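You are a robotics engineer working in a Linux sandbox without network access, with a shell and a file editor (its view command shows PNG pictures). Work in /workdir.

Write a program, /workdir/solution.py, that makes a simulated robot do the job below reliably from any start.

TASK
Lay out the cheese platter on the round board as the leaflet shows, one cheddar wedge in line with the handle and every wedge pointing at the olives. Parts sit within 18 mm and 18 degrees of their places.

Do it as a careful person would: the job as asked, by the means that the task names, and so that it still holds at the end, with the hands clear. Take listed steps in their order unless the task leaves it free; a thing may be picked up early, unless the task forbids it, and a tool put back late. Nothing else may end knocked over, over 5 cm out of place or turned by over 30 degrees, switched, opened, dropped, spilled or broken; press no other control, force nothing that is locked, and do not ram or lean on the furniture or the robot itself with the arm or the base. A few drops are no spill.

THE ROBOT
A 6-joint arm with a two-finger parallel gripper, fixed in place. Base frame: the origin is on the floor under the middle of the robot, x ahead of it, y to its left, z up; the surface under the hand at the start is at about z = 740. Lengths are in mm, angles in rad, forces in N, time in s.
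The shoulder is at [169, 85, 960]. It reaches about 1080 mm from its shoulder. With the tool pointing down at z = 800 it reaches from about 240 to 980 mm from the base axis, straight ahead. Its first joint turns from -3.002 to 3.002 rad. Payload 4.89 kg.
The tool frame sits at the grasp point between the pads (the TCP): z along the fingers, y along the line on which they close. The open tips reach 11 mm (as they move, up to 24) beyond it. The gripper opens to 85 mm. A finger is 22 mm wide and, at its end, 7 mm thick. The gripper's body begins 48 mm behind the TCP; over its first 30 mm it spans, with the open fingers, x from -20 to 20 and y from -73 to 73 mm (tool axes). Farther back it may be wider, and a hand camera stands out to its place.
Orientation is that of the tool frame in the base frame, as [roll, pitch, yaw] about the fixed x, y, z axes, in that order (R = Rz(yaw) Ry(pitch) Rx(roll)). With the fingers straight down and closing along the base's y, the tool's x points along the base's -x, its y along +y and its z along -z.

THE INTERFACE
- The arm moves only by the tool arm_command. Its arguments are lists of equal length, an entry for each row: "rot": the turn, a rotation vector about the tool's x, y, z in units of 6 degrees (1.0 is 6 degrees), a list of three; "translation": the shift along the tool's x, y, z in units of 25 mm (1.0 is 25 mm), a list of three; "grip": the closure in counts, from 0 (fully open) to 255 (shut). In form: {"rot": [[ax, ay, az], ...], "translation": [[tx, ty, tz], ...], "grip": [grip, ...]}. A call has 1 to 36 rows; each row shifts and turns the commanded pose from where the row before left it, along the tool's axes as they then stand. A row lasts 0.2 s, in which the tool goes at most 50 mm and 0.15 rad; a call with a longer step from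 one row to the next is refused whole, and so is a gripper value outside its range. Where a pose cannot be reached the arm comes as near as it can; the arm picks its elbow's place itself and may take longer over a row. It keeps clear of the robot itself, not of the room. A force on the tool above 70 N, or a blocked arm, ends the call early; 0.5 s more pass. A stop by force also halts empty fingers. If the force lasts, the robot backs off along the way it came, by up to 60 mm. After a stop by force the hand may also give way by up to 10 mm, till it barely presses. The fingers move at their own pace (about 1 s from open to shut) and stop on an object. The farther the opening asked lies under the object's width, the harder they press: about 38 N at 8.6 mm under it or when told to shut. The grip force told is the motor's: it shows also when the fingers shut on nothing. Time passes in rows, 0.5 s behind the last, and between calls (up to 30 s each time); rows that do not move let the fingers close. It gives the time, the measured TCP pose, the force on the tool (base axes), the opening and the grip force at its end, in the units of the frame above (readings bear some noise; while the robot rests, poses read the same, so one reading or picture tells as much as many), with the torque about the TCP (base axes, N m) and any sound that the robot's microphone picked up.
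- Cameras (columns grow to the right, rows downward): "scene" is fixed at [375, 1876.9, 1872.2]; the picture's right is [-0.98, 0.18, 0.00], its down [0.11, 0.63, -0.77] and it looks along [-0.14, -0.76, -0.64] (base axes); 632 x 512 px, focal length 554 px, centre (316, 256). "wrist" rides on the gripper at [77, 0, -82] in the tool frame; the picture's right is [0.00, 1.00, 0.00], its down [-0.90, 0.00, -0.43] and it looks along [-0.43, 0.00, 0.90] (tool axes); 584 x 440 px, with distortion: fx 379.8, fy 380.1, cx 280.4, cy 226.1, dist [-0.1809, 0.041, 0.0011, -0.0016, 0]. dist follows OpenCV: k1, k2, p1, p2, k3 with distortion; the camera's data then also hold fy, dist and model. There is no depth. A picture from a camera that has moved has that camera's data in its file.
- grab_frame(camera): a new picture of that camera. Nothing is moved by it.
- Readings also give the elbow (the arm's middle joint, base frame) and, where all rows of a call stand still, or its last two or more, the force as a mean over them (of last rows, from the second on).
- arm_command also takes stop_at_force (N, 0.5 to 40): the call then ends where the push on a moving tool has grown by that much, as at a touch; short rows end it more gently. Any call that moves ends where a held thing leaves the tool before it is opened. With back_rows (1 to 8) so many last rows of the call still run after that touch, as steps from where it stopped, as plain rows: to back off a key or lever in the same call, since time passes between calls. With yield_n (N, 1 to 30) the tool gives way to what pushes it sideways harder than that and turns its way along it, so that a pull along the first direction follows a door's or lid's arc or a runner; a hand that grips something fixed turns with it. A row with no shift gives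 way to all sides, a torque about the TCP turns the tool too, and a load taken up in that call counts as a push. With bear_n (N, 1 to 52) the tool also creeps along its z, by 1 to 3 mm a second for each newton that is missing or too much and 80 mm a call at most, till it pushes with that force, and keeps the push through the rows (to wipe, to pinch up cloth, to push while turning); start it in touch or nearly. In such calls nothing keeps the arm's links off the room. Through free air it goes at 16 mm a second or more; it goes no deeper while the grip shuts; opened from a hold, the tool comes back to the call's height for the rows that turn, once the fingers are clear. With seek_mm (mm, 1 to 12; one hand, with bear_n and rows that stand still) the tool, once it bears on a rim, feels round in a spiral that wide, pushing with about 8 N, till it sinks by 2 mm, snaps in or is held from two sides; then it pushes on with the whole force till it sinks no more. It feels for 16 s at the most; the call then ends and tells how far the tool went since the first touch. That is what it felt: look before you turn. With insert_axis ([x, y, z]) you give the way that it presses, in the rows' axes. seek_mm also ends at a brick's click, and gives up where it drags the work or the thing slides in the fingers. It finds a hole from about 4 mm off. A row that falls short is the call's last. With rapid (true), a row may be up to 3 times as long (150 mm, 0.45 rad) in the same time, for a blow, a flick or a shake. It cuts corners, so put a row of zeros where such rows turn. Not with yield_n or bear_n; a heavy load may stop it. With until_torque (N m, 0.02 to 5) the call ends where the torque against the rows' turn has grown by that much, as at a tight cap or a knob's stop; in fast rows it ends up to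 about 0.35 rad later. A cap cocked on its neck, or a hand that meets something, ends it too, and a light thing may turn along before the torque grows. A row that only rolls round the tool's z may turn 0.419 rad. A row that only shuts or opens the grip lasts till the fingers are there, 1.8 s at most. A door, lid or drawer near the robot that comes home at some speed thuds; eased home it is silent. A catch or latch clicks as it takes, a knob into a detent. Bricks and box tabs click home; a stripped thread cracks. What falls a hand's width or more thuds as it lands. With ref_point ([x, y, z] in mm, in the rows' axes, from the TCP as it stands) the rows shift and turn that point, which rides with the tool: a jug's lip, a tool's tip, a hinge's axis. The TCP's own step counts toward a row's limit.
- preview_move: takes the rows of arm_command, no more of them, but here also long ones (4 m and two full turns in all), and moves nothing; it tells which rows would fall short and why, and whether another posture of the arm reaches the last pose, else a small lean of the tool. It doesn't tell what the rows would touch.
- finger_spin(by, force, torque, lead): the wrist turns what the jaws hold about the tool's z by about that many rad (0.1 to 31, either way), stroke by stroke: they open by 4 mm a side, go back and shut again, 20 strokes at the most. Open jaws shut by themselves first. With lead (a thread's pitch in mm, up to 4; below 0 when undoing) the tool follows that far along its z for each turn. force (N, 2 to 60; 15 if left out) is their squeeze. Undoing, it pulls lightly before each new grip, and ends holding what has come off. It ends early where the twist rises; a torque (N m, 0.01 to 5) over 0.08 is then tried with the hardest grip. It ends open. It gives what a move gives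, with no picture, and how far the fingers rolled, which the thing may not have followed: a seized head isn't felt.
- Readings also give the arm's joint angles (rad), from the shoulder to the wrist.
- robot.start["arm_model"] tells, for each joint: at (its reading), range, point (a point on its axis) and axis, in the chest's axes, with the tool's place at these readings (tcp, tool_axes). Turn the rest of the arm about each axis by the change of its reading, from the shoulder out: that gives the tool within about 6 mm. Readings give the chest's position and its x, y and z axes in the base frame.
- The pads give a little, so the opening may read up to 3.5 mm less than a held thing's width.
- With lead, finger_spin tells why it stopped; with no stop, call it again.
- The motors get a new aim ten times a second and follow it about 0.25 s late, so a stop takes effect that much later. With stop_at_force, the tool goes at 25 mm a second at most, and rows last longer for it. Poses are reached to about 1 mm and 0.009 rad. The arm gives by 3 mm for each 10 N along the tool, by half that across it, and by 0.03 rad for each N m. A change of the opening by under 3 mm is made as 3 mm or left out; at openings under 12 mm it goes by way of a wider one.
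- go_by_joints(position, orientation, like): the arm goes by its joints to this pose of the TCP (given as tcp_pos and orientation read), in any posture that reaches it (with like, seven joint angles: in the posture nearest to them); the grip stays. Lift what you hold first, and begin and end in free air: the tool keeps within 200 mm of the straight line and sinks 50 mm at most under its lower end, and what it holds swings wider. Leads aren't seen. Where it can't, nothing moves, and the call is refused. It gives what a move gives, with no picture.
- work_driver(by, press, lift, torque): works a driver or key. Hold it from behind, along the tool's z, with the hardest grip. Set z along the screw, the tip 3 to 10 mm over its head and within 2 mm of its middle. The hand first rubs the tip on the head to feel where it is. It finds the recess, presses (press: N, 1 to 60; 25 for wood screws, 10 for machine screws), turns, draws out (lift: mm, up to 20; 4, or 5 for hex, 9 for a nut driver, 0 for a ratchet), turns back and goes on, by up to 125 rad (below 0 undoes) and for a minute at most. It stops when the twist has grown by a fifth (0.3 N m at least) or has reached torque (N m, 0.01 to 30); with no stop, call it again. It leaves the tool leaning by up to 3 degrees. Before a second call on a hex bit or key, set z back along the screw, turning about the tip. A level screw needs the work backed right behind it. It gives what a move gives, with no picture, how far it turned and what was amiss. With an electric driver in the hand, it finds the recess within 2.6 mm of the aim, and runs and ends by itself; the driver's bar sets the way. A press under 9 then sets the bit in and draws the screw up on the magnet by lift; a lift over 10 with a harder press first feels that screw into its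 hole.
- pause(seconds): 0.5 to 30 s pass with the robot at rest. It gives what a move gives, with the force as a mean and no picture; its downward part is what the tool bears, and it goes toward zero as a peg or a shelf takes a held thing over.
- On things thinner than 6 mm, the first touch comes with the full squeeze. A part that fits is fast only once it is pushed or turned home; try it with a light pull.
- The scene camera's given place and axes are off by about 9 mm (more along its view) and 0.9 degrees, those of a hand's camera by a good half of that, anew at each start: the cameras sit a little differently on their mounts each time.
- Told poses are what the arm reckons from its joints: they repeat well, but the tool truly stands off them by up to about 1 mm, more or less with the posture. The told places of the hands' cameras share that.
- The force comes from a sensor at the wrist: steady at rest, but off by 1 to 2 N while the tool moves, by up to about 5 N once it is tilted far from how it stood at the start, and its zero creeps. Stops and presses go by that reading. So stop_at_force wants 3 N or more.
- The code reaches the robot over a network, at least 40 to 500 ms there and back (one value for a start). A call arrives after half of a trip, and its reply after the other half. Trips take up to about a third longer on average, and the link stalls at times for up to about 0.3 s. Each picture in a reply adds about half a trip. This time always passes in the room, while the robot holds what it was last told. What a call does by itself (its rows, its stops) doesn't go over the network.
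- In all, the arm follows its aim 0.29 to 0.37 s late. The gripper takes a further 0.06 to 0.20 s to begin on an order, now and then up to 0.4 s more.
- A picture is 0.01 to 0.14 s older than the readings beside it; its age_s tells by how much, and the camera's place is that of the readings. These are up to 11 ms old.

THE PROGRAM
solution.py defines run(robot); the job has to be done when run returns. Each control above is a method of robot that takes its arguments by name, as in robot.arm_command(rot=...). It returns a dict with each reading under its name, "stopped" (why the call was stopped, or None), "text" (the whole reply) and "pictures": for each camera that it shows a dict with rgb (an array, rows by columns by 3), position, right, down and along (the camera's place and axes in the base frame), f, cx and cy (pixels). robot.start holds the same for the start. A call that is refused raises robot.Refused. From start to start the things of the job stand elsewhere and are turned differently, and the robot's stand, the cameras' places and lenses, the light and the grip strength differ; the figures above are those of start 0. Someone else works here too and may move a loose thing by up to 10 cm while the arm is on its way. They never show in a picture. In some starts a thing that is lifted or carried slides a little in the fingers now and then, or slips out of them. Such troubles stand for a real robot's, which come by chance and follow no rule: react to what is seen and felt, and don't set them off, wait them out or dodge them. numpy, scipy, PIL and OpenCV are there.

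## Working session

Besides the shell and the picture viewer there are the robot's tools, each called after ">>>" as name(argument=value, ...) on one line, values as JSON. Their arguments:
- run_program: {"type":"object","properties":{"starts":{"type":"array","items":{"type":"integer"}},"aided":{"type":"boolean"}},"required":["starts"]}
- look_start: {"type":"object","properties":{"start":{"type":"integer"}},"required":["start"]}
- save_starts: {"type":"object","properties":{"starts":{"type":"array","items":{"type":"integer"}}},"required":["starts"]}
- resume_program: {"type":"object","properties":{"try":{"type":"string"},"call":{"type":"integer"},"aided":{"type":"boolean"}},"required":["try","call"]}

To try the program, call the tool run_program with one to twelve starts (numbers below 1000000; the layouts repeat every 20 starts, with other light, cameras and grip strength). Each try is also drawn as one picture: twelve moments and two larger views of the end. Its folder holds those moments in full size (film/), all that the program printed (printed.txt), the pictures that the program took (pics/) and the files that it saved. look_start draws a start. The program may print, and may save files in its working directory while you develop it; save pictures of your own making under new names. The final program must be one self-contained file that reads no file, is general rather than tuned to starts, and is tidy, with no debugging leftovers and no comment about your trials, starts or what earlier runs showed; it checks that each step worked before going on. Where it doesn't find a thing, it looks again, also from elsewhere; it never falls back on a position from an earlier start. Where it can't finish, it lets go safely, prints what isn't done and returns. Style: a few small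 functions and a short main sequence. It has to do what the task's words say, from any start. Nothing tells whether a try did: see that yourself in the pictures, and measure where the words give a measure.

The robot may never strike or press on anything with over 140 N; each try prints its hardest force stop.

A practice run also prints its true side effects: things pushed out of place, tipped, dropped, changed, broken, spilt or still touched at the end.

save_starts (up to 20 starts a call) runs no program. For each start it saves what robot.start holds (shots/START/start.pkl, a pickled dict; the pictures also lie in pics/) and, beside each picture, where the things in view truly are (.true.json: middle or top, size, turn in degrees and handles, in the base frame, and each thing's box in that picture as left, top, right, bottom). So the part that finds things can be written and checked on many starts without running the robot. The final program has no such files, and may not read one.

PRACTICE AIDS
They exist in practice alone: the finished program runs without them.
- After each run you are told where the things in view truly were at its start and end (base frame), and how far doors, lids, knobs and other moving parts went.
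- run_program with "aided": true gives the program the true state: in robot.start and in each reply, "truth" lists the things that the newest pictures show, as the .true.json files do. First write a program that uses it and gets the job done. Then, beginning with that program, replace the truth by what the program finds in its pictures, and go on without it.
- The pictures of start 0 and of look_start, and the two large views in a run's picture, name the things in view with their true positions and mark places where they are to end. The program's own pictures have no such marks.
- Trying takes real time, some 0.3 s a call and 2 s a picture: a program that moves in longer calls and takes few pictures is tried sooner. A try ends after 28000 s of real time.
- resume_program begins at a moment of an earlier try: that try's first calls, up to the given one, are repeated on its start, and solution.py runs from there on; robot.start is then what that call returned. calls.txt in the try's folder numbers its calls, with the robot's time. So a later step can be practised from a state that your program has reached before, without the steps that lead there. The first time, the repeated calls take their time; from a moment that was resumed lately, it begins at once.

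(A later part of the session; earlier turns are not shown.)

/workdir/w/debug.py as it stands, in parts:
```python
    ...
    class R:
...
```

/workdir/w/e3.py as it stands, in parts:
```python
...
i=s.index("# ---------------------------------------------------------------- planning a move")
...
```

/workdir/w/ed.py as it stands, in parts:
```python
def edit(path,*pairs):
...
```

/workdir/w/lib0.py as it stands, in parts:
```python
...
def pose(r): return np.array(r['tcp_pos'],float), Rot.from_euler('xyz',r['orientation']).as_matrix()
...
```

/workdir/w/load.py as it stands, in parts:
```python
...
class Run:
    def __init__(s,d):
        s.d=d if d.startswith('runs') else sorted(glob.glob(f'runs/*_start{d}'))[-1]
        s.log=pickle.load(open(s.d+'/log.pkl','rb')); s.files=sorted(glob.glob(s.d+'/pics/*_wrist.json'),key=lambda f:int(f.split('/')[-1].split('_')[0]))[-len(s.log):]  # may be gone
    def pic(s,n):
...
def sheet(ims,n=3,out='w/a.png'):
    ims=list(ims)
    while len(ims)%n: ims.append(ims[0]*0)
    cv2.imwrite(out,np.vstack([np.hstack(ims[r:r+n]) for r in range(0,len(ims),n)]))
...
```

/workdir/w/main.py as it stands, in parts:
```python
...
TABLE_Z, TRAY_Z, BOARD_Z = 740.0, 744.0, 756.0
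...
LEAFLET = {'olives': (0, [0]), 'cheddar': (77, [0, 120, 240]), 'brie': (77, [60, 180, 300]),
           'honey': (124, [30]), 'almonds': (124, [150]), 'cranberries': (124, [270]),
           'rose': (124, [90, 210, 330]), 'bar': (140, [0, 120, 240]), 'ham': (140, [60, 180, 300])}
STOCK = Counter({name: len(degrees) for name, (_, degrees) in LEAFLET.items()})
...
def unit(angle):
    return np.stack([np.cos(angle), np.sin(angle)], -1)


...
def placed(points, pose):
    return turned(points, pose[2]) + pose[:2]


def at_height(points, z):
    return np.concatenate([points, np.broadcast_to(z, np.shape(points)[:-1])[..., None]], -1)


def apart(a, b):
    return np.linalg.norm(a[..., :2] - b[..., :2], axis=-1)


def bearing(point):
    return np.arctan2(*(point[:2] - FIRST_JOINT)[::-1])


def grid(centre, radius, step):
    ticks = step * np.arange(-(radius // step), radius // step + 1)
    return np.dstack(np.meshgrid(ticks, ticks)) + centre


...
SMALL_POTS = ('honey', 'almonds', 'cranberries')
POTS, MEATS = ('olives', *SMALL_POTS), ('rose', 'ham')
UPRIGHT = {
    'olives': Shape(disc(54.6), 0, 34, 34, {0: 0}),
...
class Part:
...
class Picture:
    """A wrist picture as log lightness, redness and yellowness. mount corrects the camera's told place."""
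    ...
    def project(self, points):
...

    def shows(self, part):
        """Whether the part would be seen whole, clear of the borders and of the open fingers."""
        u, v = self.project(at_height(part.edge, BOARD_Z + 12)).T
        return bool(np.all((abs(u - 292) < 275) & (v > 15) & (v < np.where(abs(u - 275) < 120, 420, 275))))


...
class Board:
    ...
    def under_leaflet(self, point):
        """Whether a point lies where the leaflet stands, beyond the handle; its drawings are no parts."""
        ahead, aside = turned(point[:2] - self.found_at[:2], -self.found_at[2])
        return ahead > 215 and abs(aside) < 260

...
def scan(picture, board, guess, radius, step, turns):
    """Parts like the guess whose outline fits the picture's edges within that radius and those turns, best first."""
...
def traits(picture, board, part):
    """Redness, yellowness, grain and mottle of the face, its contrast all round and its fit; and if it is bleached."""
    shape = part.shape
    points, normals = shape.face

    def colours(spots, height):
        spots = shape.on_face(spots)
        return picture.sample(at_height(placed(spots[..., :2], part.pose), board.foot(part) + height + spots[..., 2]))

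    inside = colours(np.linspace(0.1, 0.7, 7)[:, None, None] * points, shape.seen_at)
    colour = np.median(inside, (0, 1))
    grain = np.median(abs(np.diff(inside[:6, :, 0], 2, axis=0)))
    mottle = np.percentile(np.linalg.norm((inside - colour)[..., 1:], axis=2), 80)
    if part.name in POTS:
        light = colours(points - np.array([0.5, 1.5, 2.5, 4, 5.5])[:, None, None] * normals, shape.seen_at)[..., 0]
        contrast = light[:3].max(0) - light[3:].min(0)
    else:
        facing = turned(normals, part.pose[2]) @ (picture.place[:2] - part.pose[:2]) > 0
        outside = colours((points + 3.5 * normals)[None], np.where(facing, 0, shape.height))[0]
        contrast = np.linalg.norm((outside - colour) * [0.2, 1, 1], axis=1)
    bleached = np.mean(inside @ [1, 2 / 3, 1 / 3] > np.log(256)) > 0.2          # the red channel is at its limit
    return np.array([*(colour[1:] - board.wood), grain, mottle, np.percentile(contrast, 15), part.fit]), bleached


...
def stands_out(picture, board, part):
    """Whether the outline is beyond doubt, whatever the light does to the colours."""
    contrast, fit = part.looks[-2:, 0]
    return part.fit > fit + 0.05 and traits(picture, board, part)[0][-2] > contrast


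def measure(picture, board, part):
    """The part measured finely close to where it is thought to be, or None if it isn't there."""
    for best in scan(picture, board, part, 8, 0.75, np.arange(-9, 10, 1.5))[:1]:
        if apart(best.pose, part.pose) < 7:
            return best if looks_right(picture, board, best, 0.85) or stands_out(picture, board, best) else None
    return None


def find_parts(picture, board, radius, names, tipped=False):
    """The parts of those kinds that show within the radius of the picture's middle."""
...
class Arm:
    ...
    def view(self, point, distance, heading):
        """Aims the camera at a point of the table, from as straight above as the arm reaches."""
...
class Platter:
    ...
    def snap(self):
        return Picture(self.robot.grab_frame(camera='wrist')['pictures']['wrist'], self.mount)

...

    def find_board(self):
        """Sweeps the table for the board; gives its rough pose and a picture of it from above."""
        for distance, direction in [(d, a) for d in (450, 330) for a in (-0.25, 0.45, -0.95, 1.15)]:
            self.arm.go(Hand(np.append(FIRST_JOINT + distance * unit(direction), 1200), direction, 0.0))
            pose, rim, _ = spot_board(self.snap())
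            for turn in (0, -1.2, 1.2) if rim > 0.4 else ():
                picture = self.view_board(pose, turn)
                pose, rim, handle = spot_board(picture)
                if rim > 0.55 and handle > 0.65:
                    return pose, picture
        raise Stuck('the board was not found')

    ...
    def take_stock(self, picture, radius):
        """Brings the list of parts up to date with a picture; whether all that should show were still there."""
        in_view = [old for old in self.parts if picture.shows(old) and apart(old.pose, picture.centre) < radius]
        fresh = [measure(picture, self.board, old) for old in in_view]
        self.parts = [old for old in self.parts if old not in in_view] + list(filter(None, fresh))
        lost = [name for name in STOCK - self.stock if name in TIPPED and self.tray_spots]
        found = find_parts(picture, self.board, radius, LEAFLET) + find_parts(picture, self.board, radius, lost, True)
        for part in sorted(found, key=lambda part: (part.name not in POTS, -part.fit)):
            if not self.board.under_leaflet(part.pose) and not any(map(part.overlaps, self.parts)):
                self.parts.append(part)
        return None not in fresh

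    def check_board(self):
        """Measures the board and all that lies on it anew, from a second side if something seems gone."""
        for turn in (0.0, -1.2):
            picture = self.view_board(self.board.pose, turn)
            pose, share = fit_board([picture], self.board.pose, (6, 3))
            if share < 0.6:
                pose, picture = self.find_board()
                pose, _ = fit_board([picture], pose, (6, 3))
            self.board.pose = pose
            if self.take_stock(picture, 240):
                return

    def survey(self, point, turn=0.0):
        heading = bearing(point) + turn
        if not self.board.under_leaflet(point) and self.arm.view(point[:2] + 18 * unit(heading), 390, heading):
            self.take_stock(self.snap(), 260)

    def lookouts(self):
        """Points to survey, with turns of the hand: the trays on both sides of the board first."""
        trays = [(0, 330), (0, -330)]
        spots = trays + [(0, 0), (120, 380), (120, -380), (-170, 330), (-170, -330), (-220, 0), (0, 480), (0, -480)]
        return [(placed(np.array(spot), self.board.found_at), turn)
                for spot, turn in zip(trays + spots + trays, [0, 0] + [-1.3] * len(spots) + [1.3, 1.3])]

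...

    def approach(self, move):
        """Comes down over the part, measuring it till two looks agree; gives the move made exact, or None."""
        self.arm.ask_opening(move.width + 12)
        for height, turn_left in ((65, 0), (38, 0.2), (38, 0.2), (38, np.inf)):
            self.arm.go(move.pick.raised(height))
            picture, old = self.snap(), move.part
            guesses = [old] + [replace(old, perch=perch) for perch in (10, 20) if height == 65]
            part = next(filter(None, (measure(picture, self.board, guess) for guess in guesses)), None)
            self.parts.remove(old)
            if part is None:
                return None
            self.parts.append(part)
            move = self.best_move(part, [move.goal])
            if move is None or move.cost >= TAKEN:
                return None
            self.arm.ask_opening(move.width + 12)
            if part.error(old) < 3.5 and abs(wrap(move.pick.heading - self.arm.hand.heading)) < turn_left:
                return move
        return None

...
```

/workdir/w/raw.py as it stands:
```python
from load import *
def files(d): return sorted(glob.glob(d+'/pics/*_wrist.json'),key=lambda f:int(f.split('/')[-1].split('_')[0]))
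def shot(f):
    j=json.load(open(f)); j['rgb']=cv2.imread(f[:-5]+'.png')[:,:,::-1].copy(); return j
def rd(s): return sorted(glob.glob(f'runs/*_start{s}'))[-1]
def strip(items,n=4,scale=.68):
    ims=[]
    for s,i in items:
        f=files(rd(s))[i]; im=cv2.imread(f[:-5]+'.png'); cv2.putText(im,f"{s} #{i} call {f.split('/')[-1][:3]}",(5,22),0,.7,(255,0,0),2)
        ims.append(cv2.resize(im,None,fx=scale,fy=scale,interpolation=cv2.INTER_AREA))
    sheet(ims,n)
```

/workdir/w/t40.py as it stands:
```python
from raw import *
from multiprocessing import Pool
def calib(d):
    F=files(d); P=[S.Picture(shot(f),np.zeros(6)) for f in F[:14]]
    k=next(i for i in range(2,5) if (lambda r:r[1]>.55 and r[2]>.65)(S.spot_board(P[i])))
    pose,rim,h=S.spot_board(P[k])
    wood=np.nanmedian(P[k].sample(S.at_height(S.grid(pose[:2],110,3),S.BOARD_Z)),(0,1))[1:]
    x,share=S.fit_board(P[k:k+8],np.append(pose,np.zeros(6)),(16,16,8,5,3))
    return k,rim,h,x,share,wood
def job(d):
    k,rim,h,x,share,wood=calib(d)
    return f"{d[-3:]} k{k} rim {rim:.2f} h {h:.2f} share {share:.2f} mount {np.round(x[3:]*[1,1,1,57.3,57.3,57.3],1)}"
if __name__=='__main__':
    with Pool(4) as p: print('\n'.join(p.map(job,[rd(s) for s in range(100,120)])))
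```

>>> resume_program(try="047_start120919", call=30)

```text
start 120919: the program ran to its end; ended at 152 s after 32 calls; force stops 0; side effects: none; picture: runs/053_start120919/film.png
truly, at the start (base frame, mm): round board middle [594.0, -169.0, 748.0], turned -135.0 degrees; small olive bowl middle [416.0, -449.0, 761.0], turned -126.0 degrees; thick cheddar wedge middle [933.0, 105.0, 754.0], turned -31.0 degrees; thick brie wedge middle [849.0, 156.0, 755.0], turned -28.0 degrees; cranberry cheese bar middle [767.0, 205.0, 753.0], turned -116.0 degrees; ham roll middle [283.0, -261.0, 753.0], turned -129.0 degrees; honey pot middle [410.0, -354.0, 758.0], turned -126.0 degrees; salami rose middle [343.0, -305.0, 756.0], turned -126.0 degrees; thick cheddar wedge middle [894.0, 42.0, 754.0], turned -27.0 degrees; thick brie wedge middle [811.0, 93.0, 755.0], turned -31.0 degrees; cranberry cheese bar middle [729.0, 142.0, 753.0], turned -120.0 degrees; ham roll middle [240.0, -321.0, 753.0], turned -126.0 degrees; almond pot middle [357.0, -406.0, 758.0], turned -126.0 degrees; salami rose middle [299.0, -364.0, 756.0], turned -76.0 degrees; thick cheddar wedge middle [856.0, -21.0, 754.0], turned -23.0 degrees; thick brie wedge middle [772.0, 29.0, 755.0], turned -34.0 degrees
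truly, at the end (base frame, mm): round board middle [594.0, -169.0, 748.0], turned -135.0 degrees; small olive bowl middle [416.0, -449.0, 761.0], turned -126.0 degrees; thick cheddar wedge middle [933.0, 105.0, 754.0], turned -31.0 degrees; thick brie wedge middle [849.0, 156.0, 755.0], turned -28.0 degrees; cranberry cheese bar middle [767.0, 205.0, 753.0], turned -116.0 degrees; ham roll middle [283.0, -261.0, 753.0], turned -129.0 degrees; honey pot middle [410.0, -354.0, 758.0], turned -126.0 degrees; salami rose middle [343.0, -305.0, 756.0], turned -126.0 degrees; thick cheddar wedge middle [894.0, 42.0, 754.0], turned -27.0 degrees; thick brie wedge middle [811.0, 93.0, 755.0], turned -31.0 degrees; cranberry cheese bar middle [729.0, 142.0, 753.0], turned -120.0 degrees; ham roll middle [240.0, -321.0, 753.0], turned -126.0 degrees; almond pot middle [357.0, -406.0, 758.0], turned -126.0 degrees; salami rose middle [299.0, -364.0, 756.0], turned -76.0 degrees; thick cheddar wedge middle [856.0, -21.0, 754.0], turned -23.0 degrees; thick brie wedge middle [772.0, 29.0, 755.0], turned -34.0 degrees
True [ 847.   99. 1019.] True [ 777.  238. 1041.] True [ 699.   79. 1038.] True [ 814.  -56. 1040.] True [876.  34. 904.] True [800. 126. 899.] True [711.  26. 898.] True [808. -64. 900.] True [901. 164. 896.] True [839. 250. 903.] True [788. 146. 898.] True [876.  62. 902.] True [ 454. -545. 1042.] True [ 486. -339. 1039.] True [ 281. -305. 1038.] True [ 247. -513. 1039.]
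```

```bash
cd /workdir; cp w/main.py solution.py; ls runs | tail -2
```

```text
047_start98717
053_start120919
```

```bash
cd /workdir; export OMP_NUM_THREADS=1 OPENBLAS_NUM_THREADS=1; cat > w/t58.py <<'E'
from t40 import *
C=pickle.load(open('w/cache.pkl','rb')); k,x,wood,_=C['runs/047_start120919']
F=files('runs/053_start120919')[-16:]; ims=[]
for g,(c,r) in enumerate((((811,93),150),((771,29),75),((848,155),75))):
    cells=S.grid(np.array(c,float),r,r/145); A=[]
    for f in F[4*g:4*g+4]:
        j=shot(f); pic=S.Picture(j,x[3:]); uv=pic.project(S.at_height(cells,766.)).astype(np.float32); im=cv2.remap(j['rgb'][:,:,::-1].copy(),uv,None,cv2.INTER_LINEAR)
        ims.append(im); u,v=uv[...,0],uv[...,1]; ok=(abs(u-292)<285)&(v>5)&(v<np.where(abs(u-275)<120,430,275))
        A.append(np.where(ok[...,None],im,255))
    A=np.array(A); ims.append(np.take_along_axis(A,A.astype(int).sum(3).argmin(0)[None,...,None],0)[0].astype(np.uint8))
sheet([np.ascontiguousarray(i[:289,:289]) for i in ims],5)
E
python w/t58.py
```

```text
(no output)
```

View /workdir/w/a.png

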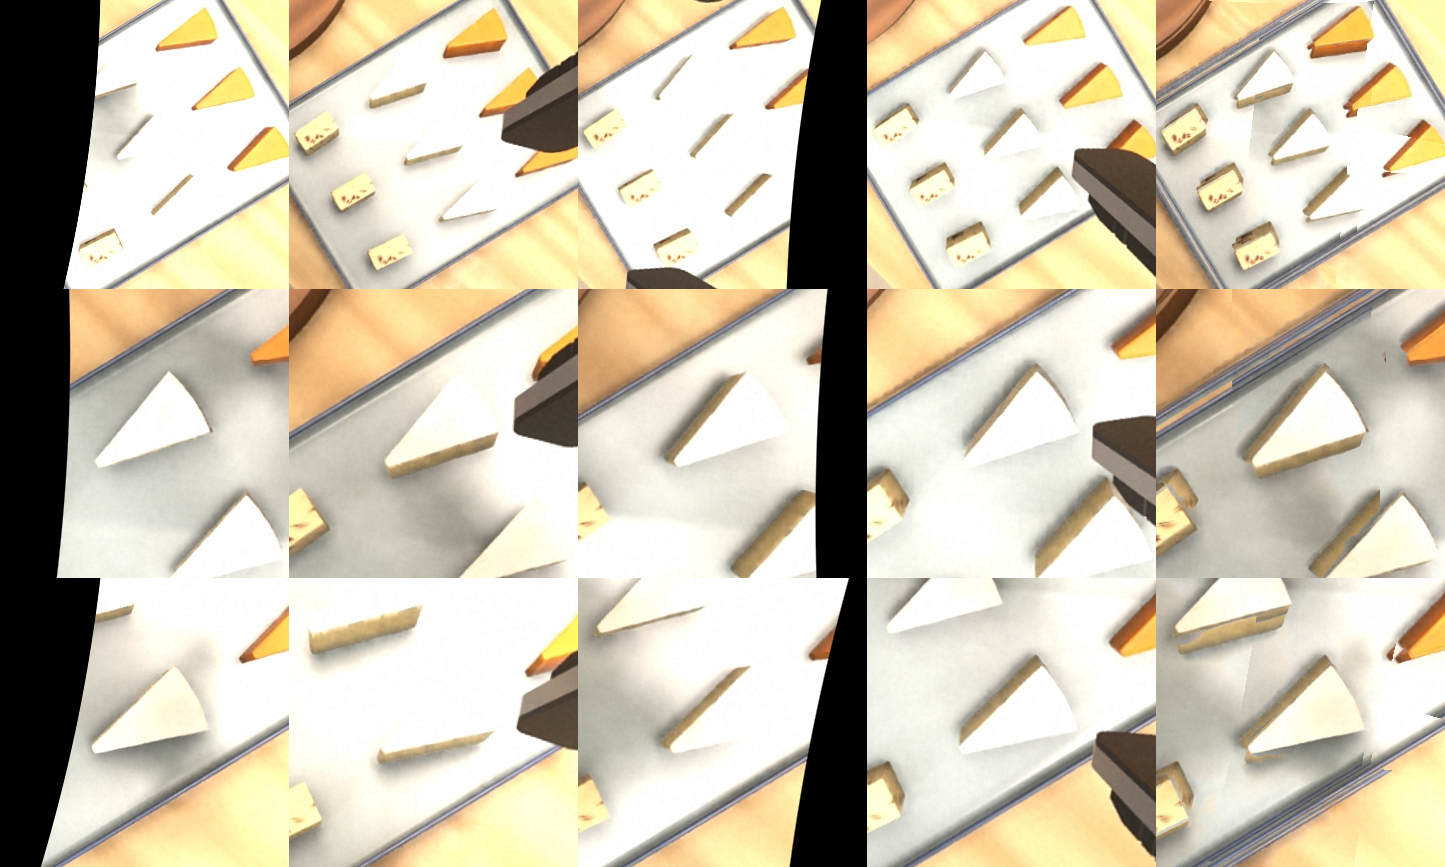

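```bash
cd /workdir; export OMP_NUM_THREADS=1 OPENBLAS_NUM_THREADS=1; cat w/ed.py; cat > w/e60.py <<'E'
import sys; sys.path.insert(0,'w')
from ed import edit
edit('w/main.py',
('''    def shows(self, part):
        """Whether the part would be seen whole, clear of the borders and of the open fingers."""
        u, v = self.project(at_height(part.edge, BOARD_Z + 12)).T
        return bool(np.all((abs(u - 292) < 275) & (v > 15) & (v < np.where(abs(u - 275) < 120, 420, 275))))
''','''    def sees(self, points):
        """Which points lie clear of the borders and of the open fingers."""
        u, v = np.moveaxis(self.project(points), -1, 0)
        return (abs(u - 292) < 275) & (v > 15) & (v < np.where(abs(u - 275) < 120, 420, 275))

    def shows(self, part):
        return bool(self.sees(at_height(part.edge, BOARD_Z + 12)).all())


class Overlay:
    """Pictures from several sides as one from far above, in which each point is as dark as it is in any of them.

    A pale top that is lost in a tray's glare stands out here against its own shaded sides.
    """

    def __init__(self, pictures, centre):
        self.pictures, self.centre, self.place = pictures, centre, np.append(centre, 1e5)

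    def sample(self, points):
        colours = np.array([np.where(p.sees(points)[..., None], p.sample(points), np.nan) for p in self.pictures])
        darkest = np.nan_to_num(colours[..., :1], nan=np.inf).argmin(0)
        return np.take_along_axis(colours, darkest[None], 0)[0]

    def covers(self, point):
        return any(picture.covers(point) for picture in self.pictures)

    def shows(self, part):
        return sum(picture.shows(part) for picture in self.pictures) >= 2
'''),
("(picture.place[:2] - part.pose[:2]) > 0\n","(picture.place[:2] - part.pose[:2]) > 0.01 * picture.place[2]\n"))
E
python w/e60.py; cat > w/t59.py <<'E'
from t40 import *
np.set_printoptions(precision=3,suppress=True,linewidth=200)
C=pickle.load(open('w/cache.pkl','rb')); k,x,wood,_=C['runs/047_start120919']; b=S.Board(x[:3],x[:3],wood)
F=files('runs/053_start120919')[-16:]
T=[('brie',772,29,-34),('brie',811,93,-31),('brie',849,156,-28),('bar',767,205,-26),('bar',729,142,-30),('bar',690,78,-33),('cheddar',894,42,-27)]
for gain in (1,1.3):
  for g,c in enumerate(((811,93),(771,29),(848,155))):
    P=[]
    for f in F[4*g:4*g+4]:
        j=shot(f); j['rgb']=np.clip(j['rgb']*gain,0,255).astype(np.uint8); P.append(S.Picture(j,x[3:]))
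    pic=S.Overlay(P,np.array(c,float))
    for n,px,py,a in T:
        q=S.Part(n,np.array([px,py,np.radians(a)]))
        if S.apart(q.pose,pic.centre)>(150 if g==0 else 10): continue
        for m in S.scan(pic,b,q,8,.75,np.arange(-9,10,1.5))[:1]:
            t,bl=S.traits(pic,b,m); lo,hi=(m.looks+S.BLEACHED if bl else m.looks).T
            print(gain,g,n,pic.shows(q),((m.pose-q.pose)*[1,1,57.3]).round(1),t,bl,'OUT',np.flatnonzero((t<lo)|(t>hi)))
    print('   found',[(p.name,p.pose.round(1)) for p in S.find_parts(pic,b,150,['brie','bar'])])
E
python w/t59.py
```

```text
def edit(path,*pairs):
    s=open(path).read()
    for a,b in pairs:
        if isinstance(a,tuple):
            i=s.index(a[0]); j=s.index(a[1],i); s=s[:i]+b+s[j:]
        else:
            assert s.count(a)==1,(s.count(a),a); s=s.replace(a,b)
    open(path,'w').write(s)
1 0 brie True [-0.8 -0.8  0. ] [-0.319 -0.314  0.002  0.004  0.059  0.495] True OUT []
1 0 brie True [-2.2 -0.8  0. ] [-0.32  -0.313  0.002  0.003  0.065  0.505] True OUT []
1 0 brie True [-2.2 -0.8  0. ] [-0.32  -0.314  0.002  0.003  0.002  0.472] True OUT [4 5]
1 0 bar True [-0.8 -0.8  0. ] [-0.318 -0.032  0.006  0.053  0.209  0.583] True OUT []
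1 0 bar True [-0.8 -1.5  0. ] [-0.318 -0.026  0.006  0.047  0.18   0.56 ] True OUT []
1 0 bar True [ 0.  -0.8  0. ] [-0.318 -0.024  0.006  0.052  0.189  0.544] True OUT []
1 0 cheddar True [-0.8 -1.5  0. ] [-0.24   0.336  0.005  0.027  0.487  0.682] True OUT []
   found [('brie', array([808.2,  92.5,   5.7])), ('brie', array([771. ,  28.2,   5.7])), ('bar', array([727.8, 141. ,   2.6])), ('bar', array([690.2,  77. ,   2.6])), ('bar', array([767. , 203.8,   2.7]))]
1 1 brie False [-0.8 -0.8  0. ] [-0.32  -0.273  0.003  0.04   0.096  0.6  ] True OUT []
   found [('brie', array([771. ,  28.2,   5.7])), ('brie', array([847.8, 155. ,   5.8])), ('brie', array([809.8,  91. ,   5.7])), ('bar', array([690.2,  77. ,   2.6]))]
1 2 brie False [-1.5 -0.8  0. ] [-0.319 -0.233  0.003  0.043  0.045  0.569] True OUT []
   found [('brie', array([848. , 155. ,   5.8])), ('brie', array([771.2,  28.2,   5.7])), ('bar', array([766.8, 204.2,   2.7]))]
1.3 0 brie True [-2.2  0.   0. ] [-0.32  -0.314  0.     0.     0.01   0.408] True OUT [4 5]
1.3 0 brie True [-3.8  0.   0. ] [-0.32  -0.314  0.     0.     0.001  0.471] True OUT [4 5]
1.3 0 brie True [-6.   2.2  0. ] [-0.32  -0.314  0.     0.     0.     0.478] True OUT [4 5]
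1.3 0 bar True [-0.8 -0.8  0. ] [-0.32  -0.279  0.003  0.065  0.036  0.506] True OUT [1 4]
1.3 0 bar True [-0.8 -1.5  0. ] [-0.32  -0.271  0.003  0.058  0.072  0.536] True OUT [1]
1.3 0 bar True [ 0.  -0.8  0. ] [-0.32  -0.272  0.003  0.056  0.051  0.523] True OUT [1 4]
1.3 0 cheddar True [-0.8 -1.5  0. ] [-0.32   0.164  0.003  0.028  0.478  0.655] True OUT [0]
   found []
1.3 1 brie False [-0.8 -0.8  0. ] [-0.32  -0.314  0.     0.     0.085  0.545] True OUT []
   found [('brie', array([771. ,  28.2,   5.7]))]
1.3 2 brie False [-1.5 -0.8  0. ] [-0.32  -0.314  0.     0.     0.001  0.464] True OUT [4 5]
   found [('brie', array([771.2,  28.2,   5.7])), ('bar', array([766.8, 204.2,   2.7]))]
```

```bash
cd /workdir; cat > w/e61.py <<'E'
import sys; sys.path.insert(0,'w')
from ed import edit
edit('w/main.py',
("POTS, MEATS = ('olives', *SMALL_POTS), ('rose', 'ham')\n","POTS, MEATS, PALE = ('olives', *SMALL_POTS), ('rose', 'ham'), ('brie', 'bar')\n"),
('''    def find_board(self):
''','''    def view_sides(self, point):
        """An overlay of close views of a point from four sides."""
        heading = self.arm.hand.heading
        aims = placed(np.array([(85, 0), (30, 100), (-85, 0), (30, -100)]), np.append(point[:2], heading))
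        pictures = [self.snap() for aim in aims if self.arm.view(aim, 265, heading)]
        return Overlay(pictures or [self.snap()], point[:2])

    def find_board(self):
'''),
(('''        found = find_parts(picture, self.board, radius, LEAFLET) +''','''    def check_board'''),
'''        self.note(find_parts(picture, self.board, radius, LEAFLET)
                  + find_parts(picture, self.board, radius, lost, tipped=True))
        return None not in fresh

    def note(self, found):
        """Adds those of the found parts that are new."""
        for part in sorted(found, key=lambda part: (part.name not in POTS, -part.fit)):
            if not self.board.under_leaflet(part.pose) and not any(map(part.overlaps, self.parts)):
                self.parts.append(part)

'''),
(('''    def survey(self, point, turn=0.0):''','''    def lookouts'''),
'''    def survey(self, point, turn):
        """Takes stock round a point; pale parts that stay missing are then sought from the sides, once for a point."""
        heading = bearing(point) + turn
        if self.board.under_leaflet(point) or not self.arm.view(point[:2] + 18 * unit(heading), 390, heading):
            return
        self.take_stock(self.snap(), 260)
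        pale = [name for name in STOCK - self.stock if name in PALE]
        if pale and self.tray_spots and not turn:
            self.note(find_parts(self.view_sides(point), self.board, 150, pale))

'''),
('''    def approach(self, move):
''','''    def sight(self, part, perches):
        """The part measured from where the hand is; a pale one that doesn't stand out there, from the sides."""
        picture = self.snap()
        guesses = [part] + [replace(part, perch=perch) for perch in perches]
        seen = next(filter(None, (measure(picture, self.board, guess) for guess in guesses)), None)
        if part.name in PALE and not part.tipped and not (seen and stands_out(picture, self.board, seen)):
            return measure(self.view_sides(part.pose), self.board, part) or seen
        return seen

    def approach(self, move):
'''),
('''            picture, old = self.snap(), move.part
            guesses = [old] + [replace(old, perch=perch) for perch in (10, 20) if height == 65]
            part = next(filter(None, (measure(picture, self.board, guess) for guess in guesses)), None)
''','''            old, part = move.part, self.sight(move.part, (10, 20) if height == 65 else ())
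'''))
E
python w/e61.py; cat w/debug.py; cat w/mk.py; cat > w/t60.py <<'E'
from t40 import *
C=pickle.load(open('w/cache.pkl','rb')); R=[]
for d,(k,x,wood,parts) in C.items():
    F=files(d); b=S.Board(x[:3],x[:3],wood); P=[S.Part(*a) for a in parts if a[0] in S.PALE]
    for f in F[k+10:]:
        j=json.load(open(f))
        if j['position'][2]>960: continue
        pos=np.array(j['position']); a=np.array(j['along']); c=(pos+a*(760-pos[2])/a[2])[:2]
        for q in P:
            if S.apart(q.pose,c)<32:
                pic=S.Picture(shot(f),x[3:]); m=S.measure(pic,b,q)
                R.append((d.split('start')[1],q.name,round(pos[2]),m and S.stands_out(pic,b,m),m and S.traits(pic,b,m)[0][-2:].round(3)))
for n in S.PALE:
    r=[a for a in R if a[1]==n]; T=np.array([a[4] for a in r if a[4] is not None])
    print(n,len(r),'none',sum(a[3] is None for a in r),'weak',sum(a[3] is not None and not a[3] for a in r),np.percentile(T,[0,2,10,50],axis=0).T.round(3))
print([a for a in R if not a[3]])
E
export OMP_NUM_THREADS=1 OPENBLAS_NUM_THREADS=1; python w/t60.py | cut -c1-2500
```

```text
# ================= practice logging =================
import pickle, time
_run = run
def run(robot):
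    log = []; state = {}
    def T(): return state.get('clock', 0)
    ac = robot.arm_command; gf = robot.grab_frame
    class R:
        Refused = robot.Refused; start = robot.start
        def arm_command(s, **k):
            r = ac(**k); state['clock'] = r['clock']
            if r['stopped']: note('stop' if 'as much as was ask' in r['stopped'] or 'left the tool' in r['stopped'] else 'STOP', r['stopped'][:50], np.round(r['tcp_pos']), np.round(r['force'], 1), r['gripper_width'], r['grip_force'])
            return r
        def grab_frame(s, **k):
            r = gf(**k); p = state['p']
            log.append(dict(truth=r.get('truth'), mount=p.mount, board=p.board and (p.board.pose, p.board.wood), hand=tuple(p.arm.hand), width=p.arm.width,
                            tag=state.get('tag'), parts=[(q.name, q.pose, q.tipped) for q in p.parts]))
            if r.get('truth'):
                old = state.get('truth'); state['truth'] = r['truth']
                if old and len(old) == len(r['truth']):
                    for a, b in zip(old, r['truth']):
                        d = np.linalg.norm(np.subtract(a['centre'], b['centre']))
                        if d > 4 and a['name'] == b['name'] and not (state.get('held') is not None and apart(np.array(a['centre']), state['held']) < 12): note('TRUTH moved', a['name'], a['centre'], b['centre'], b['yaw'], b['tilt'])
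                state['held'] = None if state.get('tag') != 'pick' else state.get('held')
            return r
    lines = []; loud = []
    def note(*a):
        lines.append(f'{T():6.1f} #{len(log)} ' + ' '.join(map(str, a)))
        if str(a[0]).split()[0].isupper(): loud.append(lines[-1][:170])
    def hook(cls, name, before=None, after=None):
        f = getattr(cls, name)
        def g(s, *a, **k):
            if cls is Platter: state['p'] = s; state['tag'] = name
            if before: before(s, *a)
            r = f(s, *a, **k)
            if after: after(s, r, *a)
            return r
        setattr(cls, name, g)
    np.set_printoptions(precision=1, suppress=True, linewidth=200)
    def stock(s): return ' '.join(f'{n[:3]}{sum(p.name == n for p in s.parts)}' + '*' * sum(p.name == n and p.tipped for p in s.parts) for n in LEAFLET)
    hook(Platter, 'calibrate', after=lambda s, r: note('calibrated', s.board.pose * [1, 1, 57.3], s.mount * [1, 1, 1, 57.3, 57.3, 57.3], s.board.wood * 100))
    hook(Platter, 'survey', after=lambda s, r, *a: note('survey', a[0], stock(s)))
    hook(Platter, 'find_board', after=lambda s, r: note('found' if s.board is None else 'REFOUND', r[0]))
    def checked(s, r):
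        err = [(p.name, round(float(min(p.error(g) for g in s.board.places(p.name))), 1)) for p in s.parts if s.board.floor(p.pose) == BOARD_Z]
        ok = all(sum(p.name == n for p in s.parts) == len(LEAFLET[n][1]) for n in LEAFLET) and all(e[1] < 8 for e in err)
        note('check' if ok or state.get('stock') == stock(s) and all(e[1] < 8 for e in err) else 'CHECK', stock(s), 'worst', max(err, key=lambda e: e[1], default=None)); state['err'] = err; state['stock'] = stock(s)
    hook(Platter, 'check_board', after=checked)
    hook(Platter, 'approach', after=lambda s, r, m: note('TIPPED' if m.part.tipped else 'approach', m.part.name, m.part.pose * [1, 1, 57.3], 'd', (r.part.pose - m.part.pose) * [1, 1, 57.3], 'fit', round(r.part.fit, 2), 'perch', r.part.perch, 'cost', round(r.cost, 2), 'w', round(r.width, 1), 'lean', round(np.degrees(r.pick.lean)), round(r.pick.posture()[1])) if r else note('LOST at hover', m.part.name, m.part.pose))
    hook(Platter, 'unblocked', after=lambda s, r, m: m and m.blocker and note('BLOCKED', m.part.name, m.part.pose, 'by', m.blocker.name, round(m.cost, 1), '->', r and (r.part.name, r.goal.pose)))
    def picking(s, m): state['held'] = m.part.pose
    hook(Platter, 'pick', before=picking, after=lambda s, r, m: note('pick' if r else 'PICK failed', m.part.name, s.arm.hand.point - m.pick.point, s.arm.width, s.arm.squeeze))
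    hook(Platter, 'carry', after=lambda s, r, *a: note('carry' if r is True or r is np.True_ else f'CARRY {r}', s.arm.hand.point - a[0].place.point, s.arm.width, s.arm.squeeze))
    t0 = time.process_time()
    try:
        _run(R())
    finally:
        print('\n'.join(loud[:6]), len(loud), 'events')
        print('time', T(), 'cpu', round(time.process_time() - t0), 'pics', len(log), 'worst', sorted(state.get('err', []), key=lambda e: -e[1])[:3])
        open('log.txt', 'w').write('\n'.join(lines) + '\n'); pickle.dump(log, open('log.pkl', 'wb'))
"""practice build; with a run given, its tray spots are put in for a resumed try"""
from load import *
s=open('w/main.py').read()+open('w/debug.py').read()
if len(sys.argv)>1 and sys.argv[1].startswith('runs'):
    spots=[np.round(a[1],2).tolist() for a in Run(sys.argv[1]).log[11]['parts']]
    s=s.replace("self.tray_spots = [part.pose for part in self.parts]",f"self.tray_spots = [np.array(p) for p in {spots}]")
for f in sys.argv[1:]:
    if f.endswith('.py'): s+=open(f).read()
open('solution.py','w').write(s)
brie 233 none 7 weak 0 [[0.053 0.07  0.083 0.1  ]
 [0.547 0.551 0.566 0.585]]
bar 233 none 0 weak 1 [[0.21  0.279 0.299 0.318]
 [0.53  0.546 0.565 0.592]]
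[('104', 'brie', 890, None, None), ('107', 'brie', 917, None, None), ('107', 'brie', 890, None, None), ('117', 'brie', 890, None, None), ('2301', 'brie', 915, None, None), ('4503', 'brie', 913, None, None), ('120919', 'brie', 916, None, None), ('120919', 'bar', 917, np.False_, array([0.256, 0.53 ]))]
```

```bash
cd /workdir; python w/mk.py; awk 'length>120' w/main.py
```

```text
(no output)
```

>>> run_program(starts=[120919])

```text
start 120919: the program ran to its end; ended at 2032 s after 686 calls; force stops 0; side effects: none; picture: runs/054_start120919/film.png
truly, at the start (base frame, mm): round board middle [594.0, -169.0, 748.0], turned -135.0 degrees; small olive bowl middle [416.0, -449.0, 761.0], turned -126.0 degrees; thick cheddar wedge middle [933.0, 105.0, 754.0], turned -31.0 degrees; thick brie wedge middle [849.0, 156.0, 755.0], turned -28.0 degrees; cranberry cheese bar middle [767.0, 205.0, 753.0], turned -116.0 degrees; ham roll middle [283.0, -261.0, 753.0], turned -129.0 degrees; honey pot middle [410.0, -354.0, 758.0], turned -126.0 degrees; salami rose middle [343.0, -305.0, 756.0], turned -126.0 degrees; thick cheddar wedge middle [894.0, 42.0, 754.0], turned -27.0 degrees; thick brie wedge middle [811.0, 93.0, 755.0], turned -31.0 degrees; cranberry cheese bar middle [729.0, 142.0, 753.0], turned -120.0 degrees; ham roll middle [240.0, -321.0, 753.0], turned -126.0 degrees; almond pot middle [357.0, -406.0, 758.0], turned -126.0 degrees; salami rose middle [299.0, -364.0, 756.0], turned -76.0 degrees; thick cheddar wedge middle [856.0, -21.0, 754.0], turned -23.0 degrees; thick brie wedge middle [772.0, 29.0, 755.0], turned -34.0 degrees
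truly, at the end (base frame, mm): round board middle [594.0, -169.0, 748.0], turned -135.0 degrees; small olive bowl middle [572.0, -150.0, 773.0], turned -97.0 degrees; thick cheddar wedge middle [496.0, -170.0, 766.0], turned -165.0 degrees; thick brie wedge middle [849.0, 156.0, 755.0], turned -28.0 degrees; cranberry cheese bar middle [437.0, -188.0, 765.0], turned -165.0 degrees; ham roll middle [536.0, -284.0, 765.0], turned -105.0 degrees; honey pot middle [690.0, -182.0, 770.0], turned -35.0 degrees; salami rose middle [451.0, -116.0, 768.0], turned -97.0 degrees; thick cheddar wedge middle [592.0, -75.0, 766.0], turned 75.0 degrees; thick brie wedge middle [811.0, 93.0, 755.0], turned -31.0 degrees; cranberry cheese bar middle [672.0, -250.0, 765.0], turned 135.0 degrees; ham roll middle [473.0, -50.0, 765.0], turned -45.0 degrees; almond pot middle [540.0, -31.0, 770.0], turned -68.0 degrees; salami rose middle [604.0, -268.0, 768.0], turned -91.0 degrees; thick cheddar wedge middle [628.0, -206.0, 766.0], turned -47.0 degrees; thick brie wedge middle [772.0, 29.0, 755.0], turned -34.0 degrees
Not in place: brie, brie, brie, bar
 369.8 #43 CHECK oli1 che3 bri3** hon1 alm1 cra0 ros3 bar3 ham3 worst ('olives', 2.0)
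 651.3 #75 CHECK oli1 che3 bri3** hon1 alm1 cra1 ros3 bar2 ham3 worst ('cheddar', 2.2)
 684.4 #78 CHECK oli1 che3 bri4** hon1 alm1 cra1 ros3 bar3 ham3 worst ('olives', 2.0)
 782.2 #92 LOST at hover brie [ 847.9 -101.6    1. ]
 798.2 #94 LOST at hover brie [ 387.5 -212.4    4. ]
 814.5 #96 LOST at hover brie [ 388.6 -211.6    4.1] 32 events
time 2031.1 cpu 634 pics 271 worst [('honey', 3.2), ('ham', 3.2), ('bar', 2.9)]
```

```bash
cd /workdir; grep -v "pick \|carry\| check " runs/054_start120919/log.txt | cut -c1-130 | sed 's/oli1 che3 //; s/hon1 alm1 //; s/ ros3//; s/ ham3//' | head -90
```

```text
   6.9 #2 found [ 565.6 -152.    -0.8]
  35.4 #9 calibrated [ 572.4 -150.4  -45.1] [ 2.3  3.2  3.5 -0.3  0.2 -0. ] [32.  31.5]
  42.2 #10 survey [806.   82.6] oli0 che1 bri1 hon0 alm0 cra0 ros0 bar1 ham0
  50.4 #11 survey [ 338.7 -383.5] oli1 che1 bri1 cra1 bar1
  80.4 #16 survey [ 572.4 -150.4   -0.8] oli1 che1 bri2* cra1 bar0
  85.3 #17 survey [ 572.4 -150.4   -0.8] oli1 che1 bri2* cra1 bar0
 102.8 #18 survey [ 572.4 -150.4   -0.8] oli1 che1 bri2* cra1 bar0
 119.9 #19 survey [ 572.4 -150.4] oli1 che1 bri2* cra1 bar0
 134.7 #20 survey [417.    5.3] oli1 che1 bri2* cra1 bar0
 170.2 #25 survey [806.   82.6] bri2* cra1 bar3
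 193.7 #30 survey [ 338.7 -383.5] bri2* cra1 bar3
 199.8 #31 survey [806.   82.6] bri1* cra1 bar0
 213.0 #32 survey [ 338.7 -383.5] bri1* cra1 bar0
 230.2 #33 survey [806.   82.6] bri1* cra1 bar3
 243.2 #34 survey [ 338.7 -383.5] bri1* cra1 bar3
 255.9 #35 survey [686. 203.] bri1* cra1 bar1
 268.9 #36 survey [ 218.7 -263.1] bri0 cra1 bar1
 282.8 #37 survey [926.2  33. ] bri3 cra1 bar1
 299.8 #38 survey [ 388.1 -503.7] bri3 cra1 bar1
 309.9 #39 survey [912.2 188.5] bri2* cra1 bar3
 326.1 #40 survey [ 232.5 -489.4] bri2* cra0 bar3
 345.8 #42 approach olives [ 414.2 -450.3    0. ] d [ 0.  -0.8  0. ] fit 0.54 perch 0.0 cost 0.01 w 54.6 lean 0 460
 369.8 #43 CHECK bri3** cra0 bar3 worst ('olives', 2.0)
 401.0 #48 survey [ 572.6 -150.8  841.3] bri3** cra0 bar2
 404.9 #49 survey [ 572.6 -150.8  841.3] bri3** cra0 bar2
 418.5 #50 survey [ 572.6 -150.8  841.3] bri3** cra0 bar2
 431.1 #51 survey [ 572.4 -150.4] bri3** cra0 bar2
 441.5 #52 survey [417.    5.3] bri3** cra0 bar2
 476.0 #57 survey [ 338.7 -383.5] bri3** cra1 bar2
 479.9 #58 survey [ 338.7 -383.5] bri3** cra1 bar2
 489.1 #59 survey [ 338.7 -383.5] bri3** cra1 bar2
 514.8 #64 survey [806.   82.6] bri2* cra1 bar3
 519.2 #65 survey [806.   82.6] bri1* cra1 bar0
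 533.0 #66 survey [806.   82.6] bri1* cra1 bar3
 549.1 #67 survey [ 218.7 -263.1] bri0 cra1 bar3
 562.0 #68 survey [686. 203.] bri0 cra1 bar2
 575.1 #69 survey [ 388.1 -503.7] bri0 cra1 bar2
 589.0 #70 survey [926.2  33. ] bri4* cra1 bar2
 604.4 #71 survey [ 232.5 -489.4] bri4* cra1 bar2
 615.1 #72 survey [912.2 188.5] bri3** cra1 bar2
 628.7 #74 approach cheddar [854.8 -21.3 337.5] d [ 0.  -1.5  0. ] fit 0.66 perch 0.0 cost 0.03 w 25.9 lean 0 686
 651.3 #75 CHECK bri3** cra1 bar2 worst ('cheddar', 2.2)
 659.5 #77 approach cheddar [892.8  42.  333. ] d [ 0.8 -0.8  0. ] fit 0.64 perch 0.0 cost 0.16 w 25.9 lean 0 726
 684.4 #78 CHECK bri4** cra1 bar3 worst ('olives', 2.0)
 689.8 #79 survey [592.5 -74.9 841. ] bri4** cra1 bar3
 696.5 #80 survey [592.5 -74.9 841. ] bri4** cra1 bar2
 704.8 #81 survey [592.5 -74.9 841. ] bri4** cra1 bar2
 713.4 #82 survey [ 572.4 -150.4] bri4** cra1 bar2
 718.4 #83 survey [417.    5.3] bri4** cra1 bar2
 725.0 #84 survey [806.   82.6] bri3** cra1 bar3
 736.0 #86 approach cheddar [931.3 104.  328.5] d [0.8 0.  0. ] fit 0.66 perch 0.0 cost 0.22 w 25.9 lean 0 770
 782.2 #92 LOST at hover brie [ 847.9 -101.6    1. ]
 798.2 #94 LOST at hover brie [ 387.5 -212.4    4. ]
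 814.5 #96 LOST at hover brie [ 388.6 -211.6    4.1]
 829.5 #98 LOST at hover brie [ 385.3 -214.2    4.1]
 844.8 #100 LOST at hover brie [ 387.4 -212.3    4.1]
 848.6 #101 BLOCKED brie [ 387.  -212.4    4.1] by bar 4.0 -> ('bar', array([ 437. , -186.2,    5. ]))
 870.5 #106 LOST at hover bar [ 406.  -243.1    0.8]
 875.0 #107 CHECK bri3*** cra1 bar2 worst ('cheddar', 2.9)
 883.5 #108 LOST at hover brie [ 384.  -214.6    4.1]
 899.9 #110 LOST at hover brie [ 382.2 -216.2    4.1]
 903.7 #111 BLOCKED bar [ 406.4 -241.9    0.8] by brie 3.1 -> ('bar', array([ 414.2, -450.3,    0. ]))
 903.7 #111 BLOCKED brie [ 382.7 -216.2    4.1] by bar 4.7 -> ('bar', array([ 414.2, -450.3,    0. ]))
 939.2 #121 approach bar [ 406.4 -241.9   43.5] d [-4.5  1.5  0. ] fit 0.42 perch 0.0 cost 3.81 w 22.0 lean 0 301
 948.8 #121 PICK failed bar [-0.4 -0.2  0. ] 12.8 0.1
 957.5 #122 CHECK bri3*** cra1 bar2 worst ('cheddar', 2.5)
 969.9 #125 LOST at hover brie [ 385.7 -213.2    4.1]
 990.8 #128 LOST at hover brie [ 386.3 -212.3    4.1]
1007.8 #130 LOST at hover brie [ 384.4 -215.4    4.1]
1025.5 #132 LOST at hover brie [ 382.4 -216.3    4.1]
1041.7 #134 LOST at hover brie [ 382.6 -215.9    4.1]
1059.8 #137 LOST at hover brie [ 386.9 -212.3    4.1]
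1076.4 #139 LOST at hover brie [ 384.2 -214.8    4.1]
1092.1 #141 LOST at hover brie [ 385.7 -213.4    4.1]
1108.7 #143 LOST at hover brie [ 384.3 -214.6    4.1]
1126.4 #146 approach honey [ 408.9 -355.1    0. ] d [0. 0. 0.] fit 0.54 perch 0.0 cost 0.08 w 46.0 lean 0 383
1159.5 #149 approach almonds [ 354.9 -407.6    0. ] d [0. 0. 0.] fit 0.52 perch 0.0 cost 0.01 w 46.0 lean 0 388
1177.6 #149 stop stopped in row 14: the force on the tool changed b [541. -31. 781.] [0.4 0.9 0.5] 45.1 25.9
1195.0 #152 approach cranberries [ 321.1 -474.6    0. ] d [0. 0. 0.] fit 0.53 perch 0.0 cost 0.0 w 46.0 lean 0 428
1227.4 #155 approach rose [ 342.2 -305.6    0. ] d [ 0.  -1.5  0. ] fit 0.7 perch 0.0 cost 0.02 w 34.0 lean 0 300
1251.0 #156 CHECK bri4*** cra1 bar2 worst ('cheddar', 3.2)
1269.3 #161 survey [ 453.  -117.5  841.4] bri4*** cra1 bar2
1273.2 #162 survey [ 453.  -117.5  841.4] bri4*** cra1 bar2
1281.7 #163 survey [ 453.  -117.5  841.4] bri4*** cra1 bar2
1290.4 #164 survey [ 572.4 -150.4] bri4*** cra1 bar2
1296.4 #165 survey [417.    5.3] bri4*** cra1 bar2
1302.5 #166 survey [ 218.7 -263.1] bri3** cra1 bar2
1310.8 #168 approach rose [ 297.4 -365.6    0. ] d [ 0.8 -0.8  0. ] fit 0.72 perch 0.0 cost 0.07 w 34.0 lean 0 320
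1327.4 #168 stop stopped in row 13: the force on the tool changed b [ 604. -270.  783.] [0.7 0.7 0.8] 33.9 34.6
1334.6 #169 CHECK bri3** cra1 bar2 worst ('honey', 3.0)
```

```bash
cd /workdir; cp w/main.py solution.py; export OMP_NUM_THREADS=1 OPENBLAS_NUM_THREADS=1; cat > w/t61.py <<'E'
from t40 import *
np.set_printoptions(precision=3,suppress=True,linewidth=200)
d='runs/054_start120919'; L=pickle.load(open(d+'/log.pkl','rb')); F=files(d)[1:]
mount=L[-1]['mount']; pose,wood=L[-1]['board']; b=S.Board(pose,pose,wood)
P=lambda i:S.Picture(shot(F[i]),mount)
def rep(pic,q,tag):
    for m in S.scan(pic,b,q,8,.75,np.arange(-9,10,1.5))[:1]:
        t,bl=S.traits(pic,b,m); lo,hi=(m.looks+S.BLEACHED if bl and not q.tipped else m.looks).T
        print(tag,q.name,q.tipped,pic.shows(q),m.pose.round(1),t,bl,'OUT',np.flatnonzero((t<lo)|(t>hi)))
ims=[]
def crop(pic,c,z,r=145,tag=''):
    col=pic.sample(S.at_height(S.grid(np.array(c[:2],float),r,r/145),z)); Lg,rg,gb=np.moveaxis(col,-1,0)
    g=Lg-(rg-gb)/3; im=np.nan_to_num(np.exp(np.dstack([g-gb,g,g+rg]))-6).clip(0,255).astype(np.uint8)[:289,:289].copy(); cv2.putText(im,tag,(5,22),0,.6,(255,0,0),2); ims.append(im)
o=S.Overlay([P(i) for i in range(21,25)],np.array([806.,82.6]))
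for q in [(771,28,-34),(809,92,-31),(848,155,-28)]: rep(o,S.Part('brie',np.array([q[0],q[1],np.radians(q[2])])),'ov')
for i in range(21,25): crop(P(i),o.centre,766.,tag=str(i))
crop(o,o.centre,766.)
seen=[]
for i,e in enumerate(L[1:],0):
    for n,p,t in e['parts']:
        if (t or (n=='bar' and p[1]<-200 and p[0]<420)) and all(S.apart(p,s)>15 for s in seen):
            seen.append(p); q=S.Part(n,p,t); rep(P(i),q,i); crop(P(i),p,763.,70,f'{i} {n}')
rep(P(39),S.Part('cranberries',np.array([321,-474.6,0])),39); crop(P(39),(321,-474),772.,70,'39')
for q in [(855,-22,-23),(893,41,-27),(932,104,-31)]: rep(P(9),S.Part('cheddar',np.array([q[0],q[1],np.radians(q[2])])),9)
sheet(ims[:20],5)
E
python w/t61.py
```

```text
ov brie False False [771.   28.8  -0.6] [-0.319 -0.315  0.002  0.003  0.086  0.519] True OUT []
ov brie False True [809.8  91.2  -0.5] [-0.319 -0.315  0.002  0.003  0.098  0.532] True OUT []
ov brie False True [847.2 155.   -0.5] [-0.32  -0.315  0.002  0.003  0.001  0.426] True OUT [4 5]
11 brie True True [ 383.  -214.2    4.1] [-0.22   0.042  0.004  0.016  0.132  0.515] True OUT []
25 brie True True [ 370.9 -227.9    0.6] [-0.295 -0.01   0.003  0.013  0.11   0.533] True OUT []
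38 brie True True [960.1  14.6   3.2] [-0.319 -0.08   0.002  0.02   0.089  0.543] True OUT []
69 brie True True [1093.1 -152.4    2.9] [-0.229  0.124  0.002  0.014  0.078  0.504] True OUT []
71 brie True True [1160.9   10.9    2.1] [-0.317  0.053  0.001  0.01   0.063  0.595] True OUT []
77 bar False True [ 406.  -243.1    0.8] [-0.295  0.053  0.004  0.02   0.061  0.494] True OUT []
245 brie True True [1105.3  -38.1    2.4] [-0.319  0.01   0.     0.01   0.071  0.569] True OUT []
39 cranberries False True [ 320.2 -474.6    0. ] [ 0.247 -0.237  0.407  0.147  1.165  0.378] False OUT [5]
9 cheddar False True [855.  -22.   -0.4] [-0.25   0.359  0.005  0.024  0.67   0.691] True OUT []
9 cheddar False True [893.   40.2  -0.5] [-0.301  0.287  0.004  0.02   0.596  0.649] True OUT [0]
9 cheddar False True [931.2 104.   -0.5] [-0.31   0.295  0.005  0.024  0.602  0.723] True OUT [0]
```

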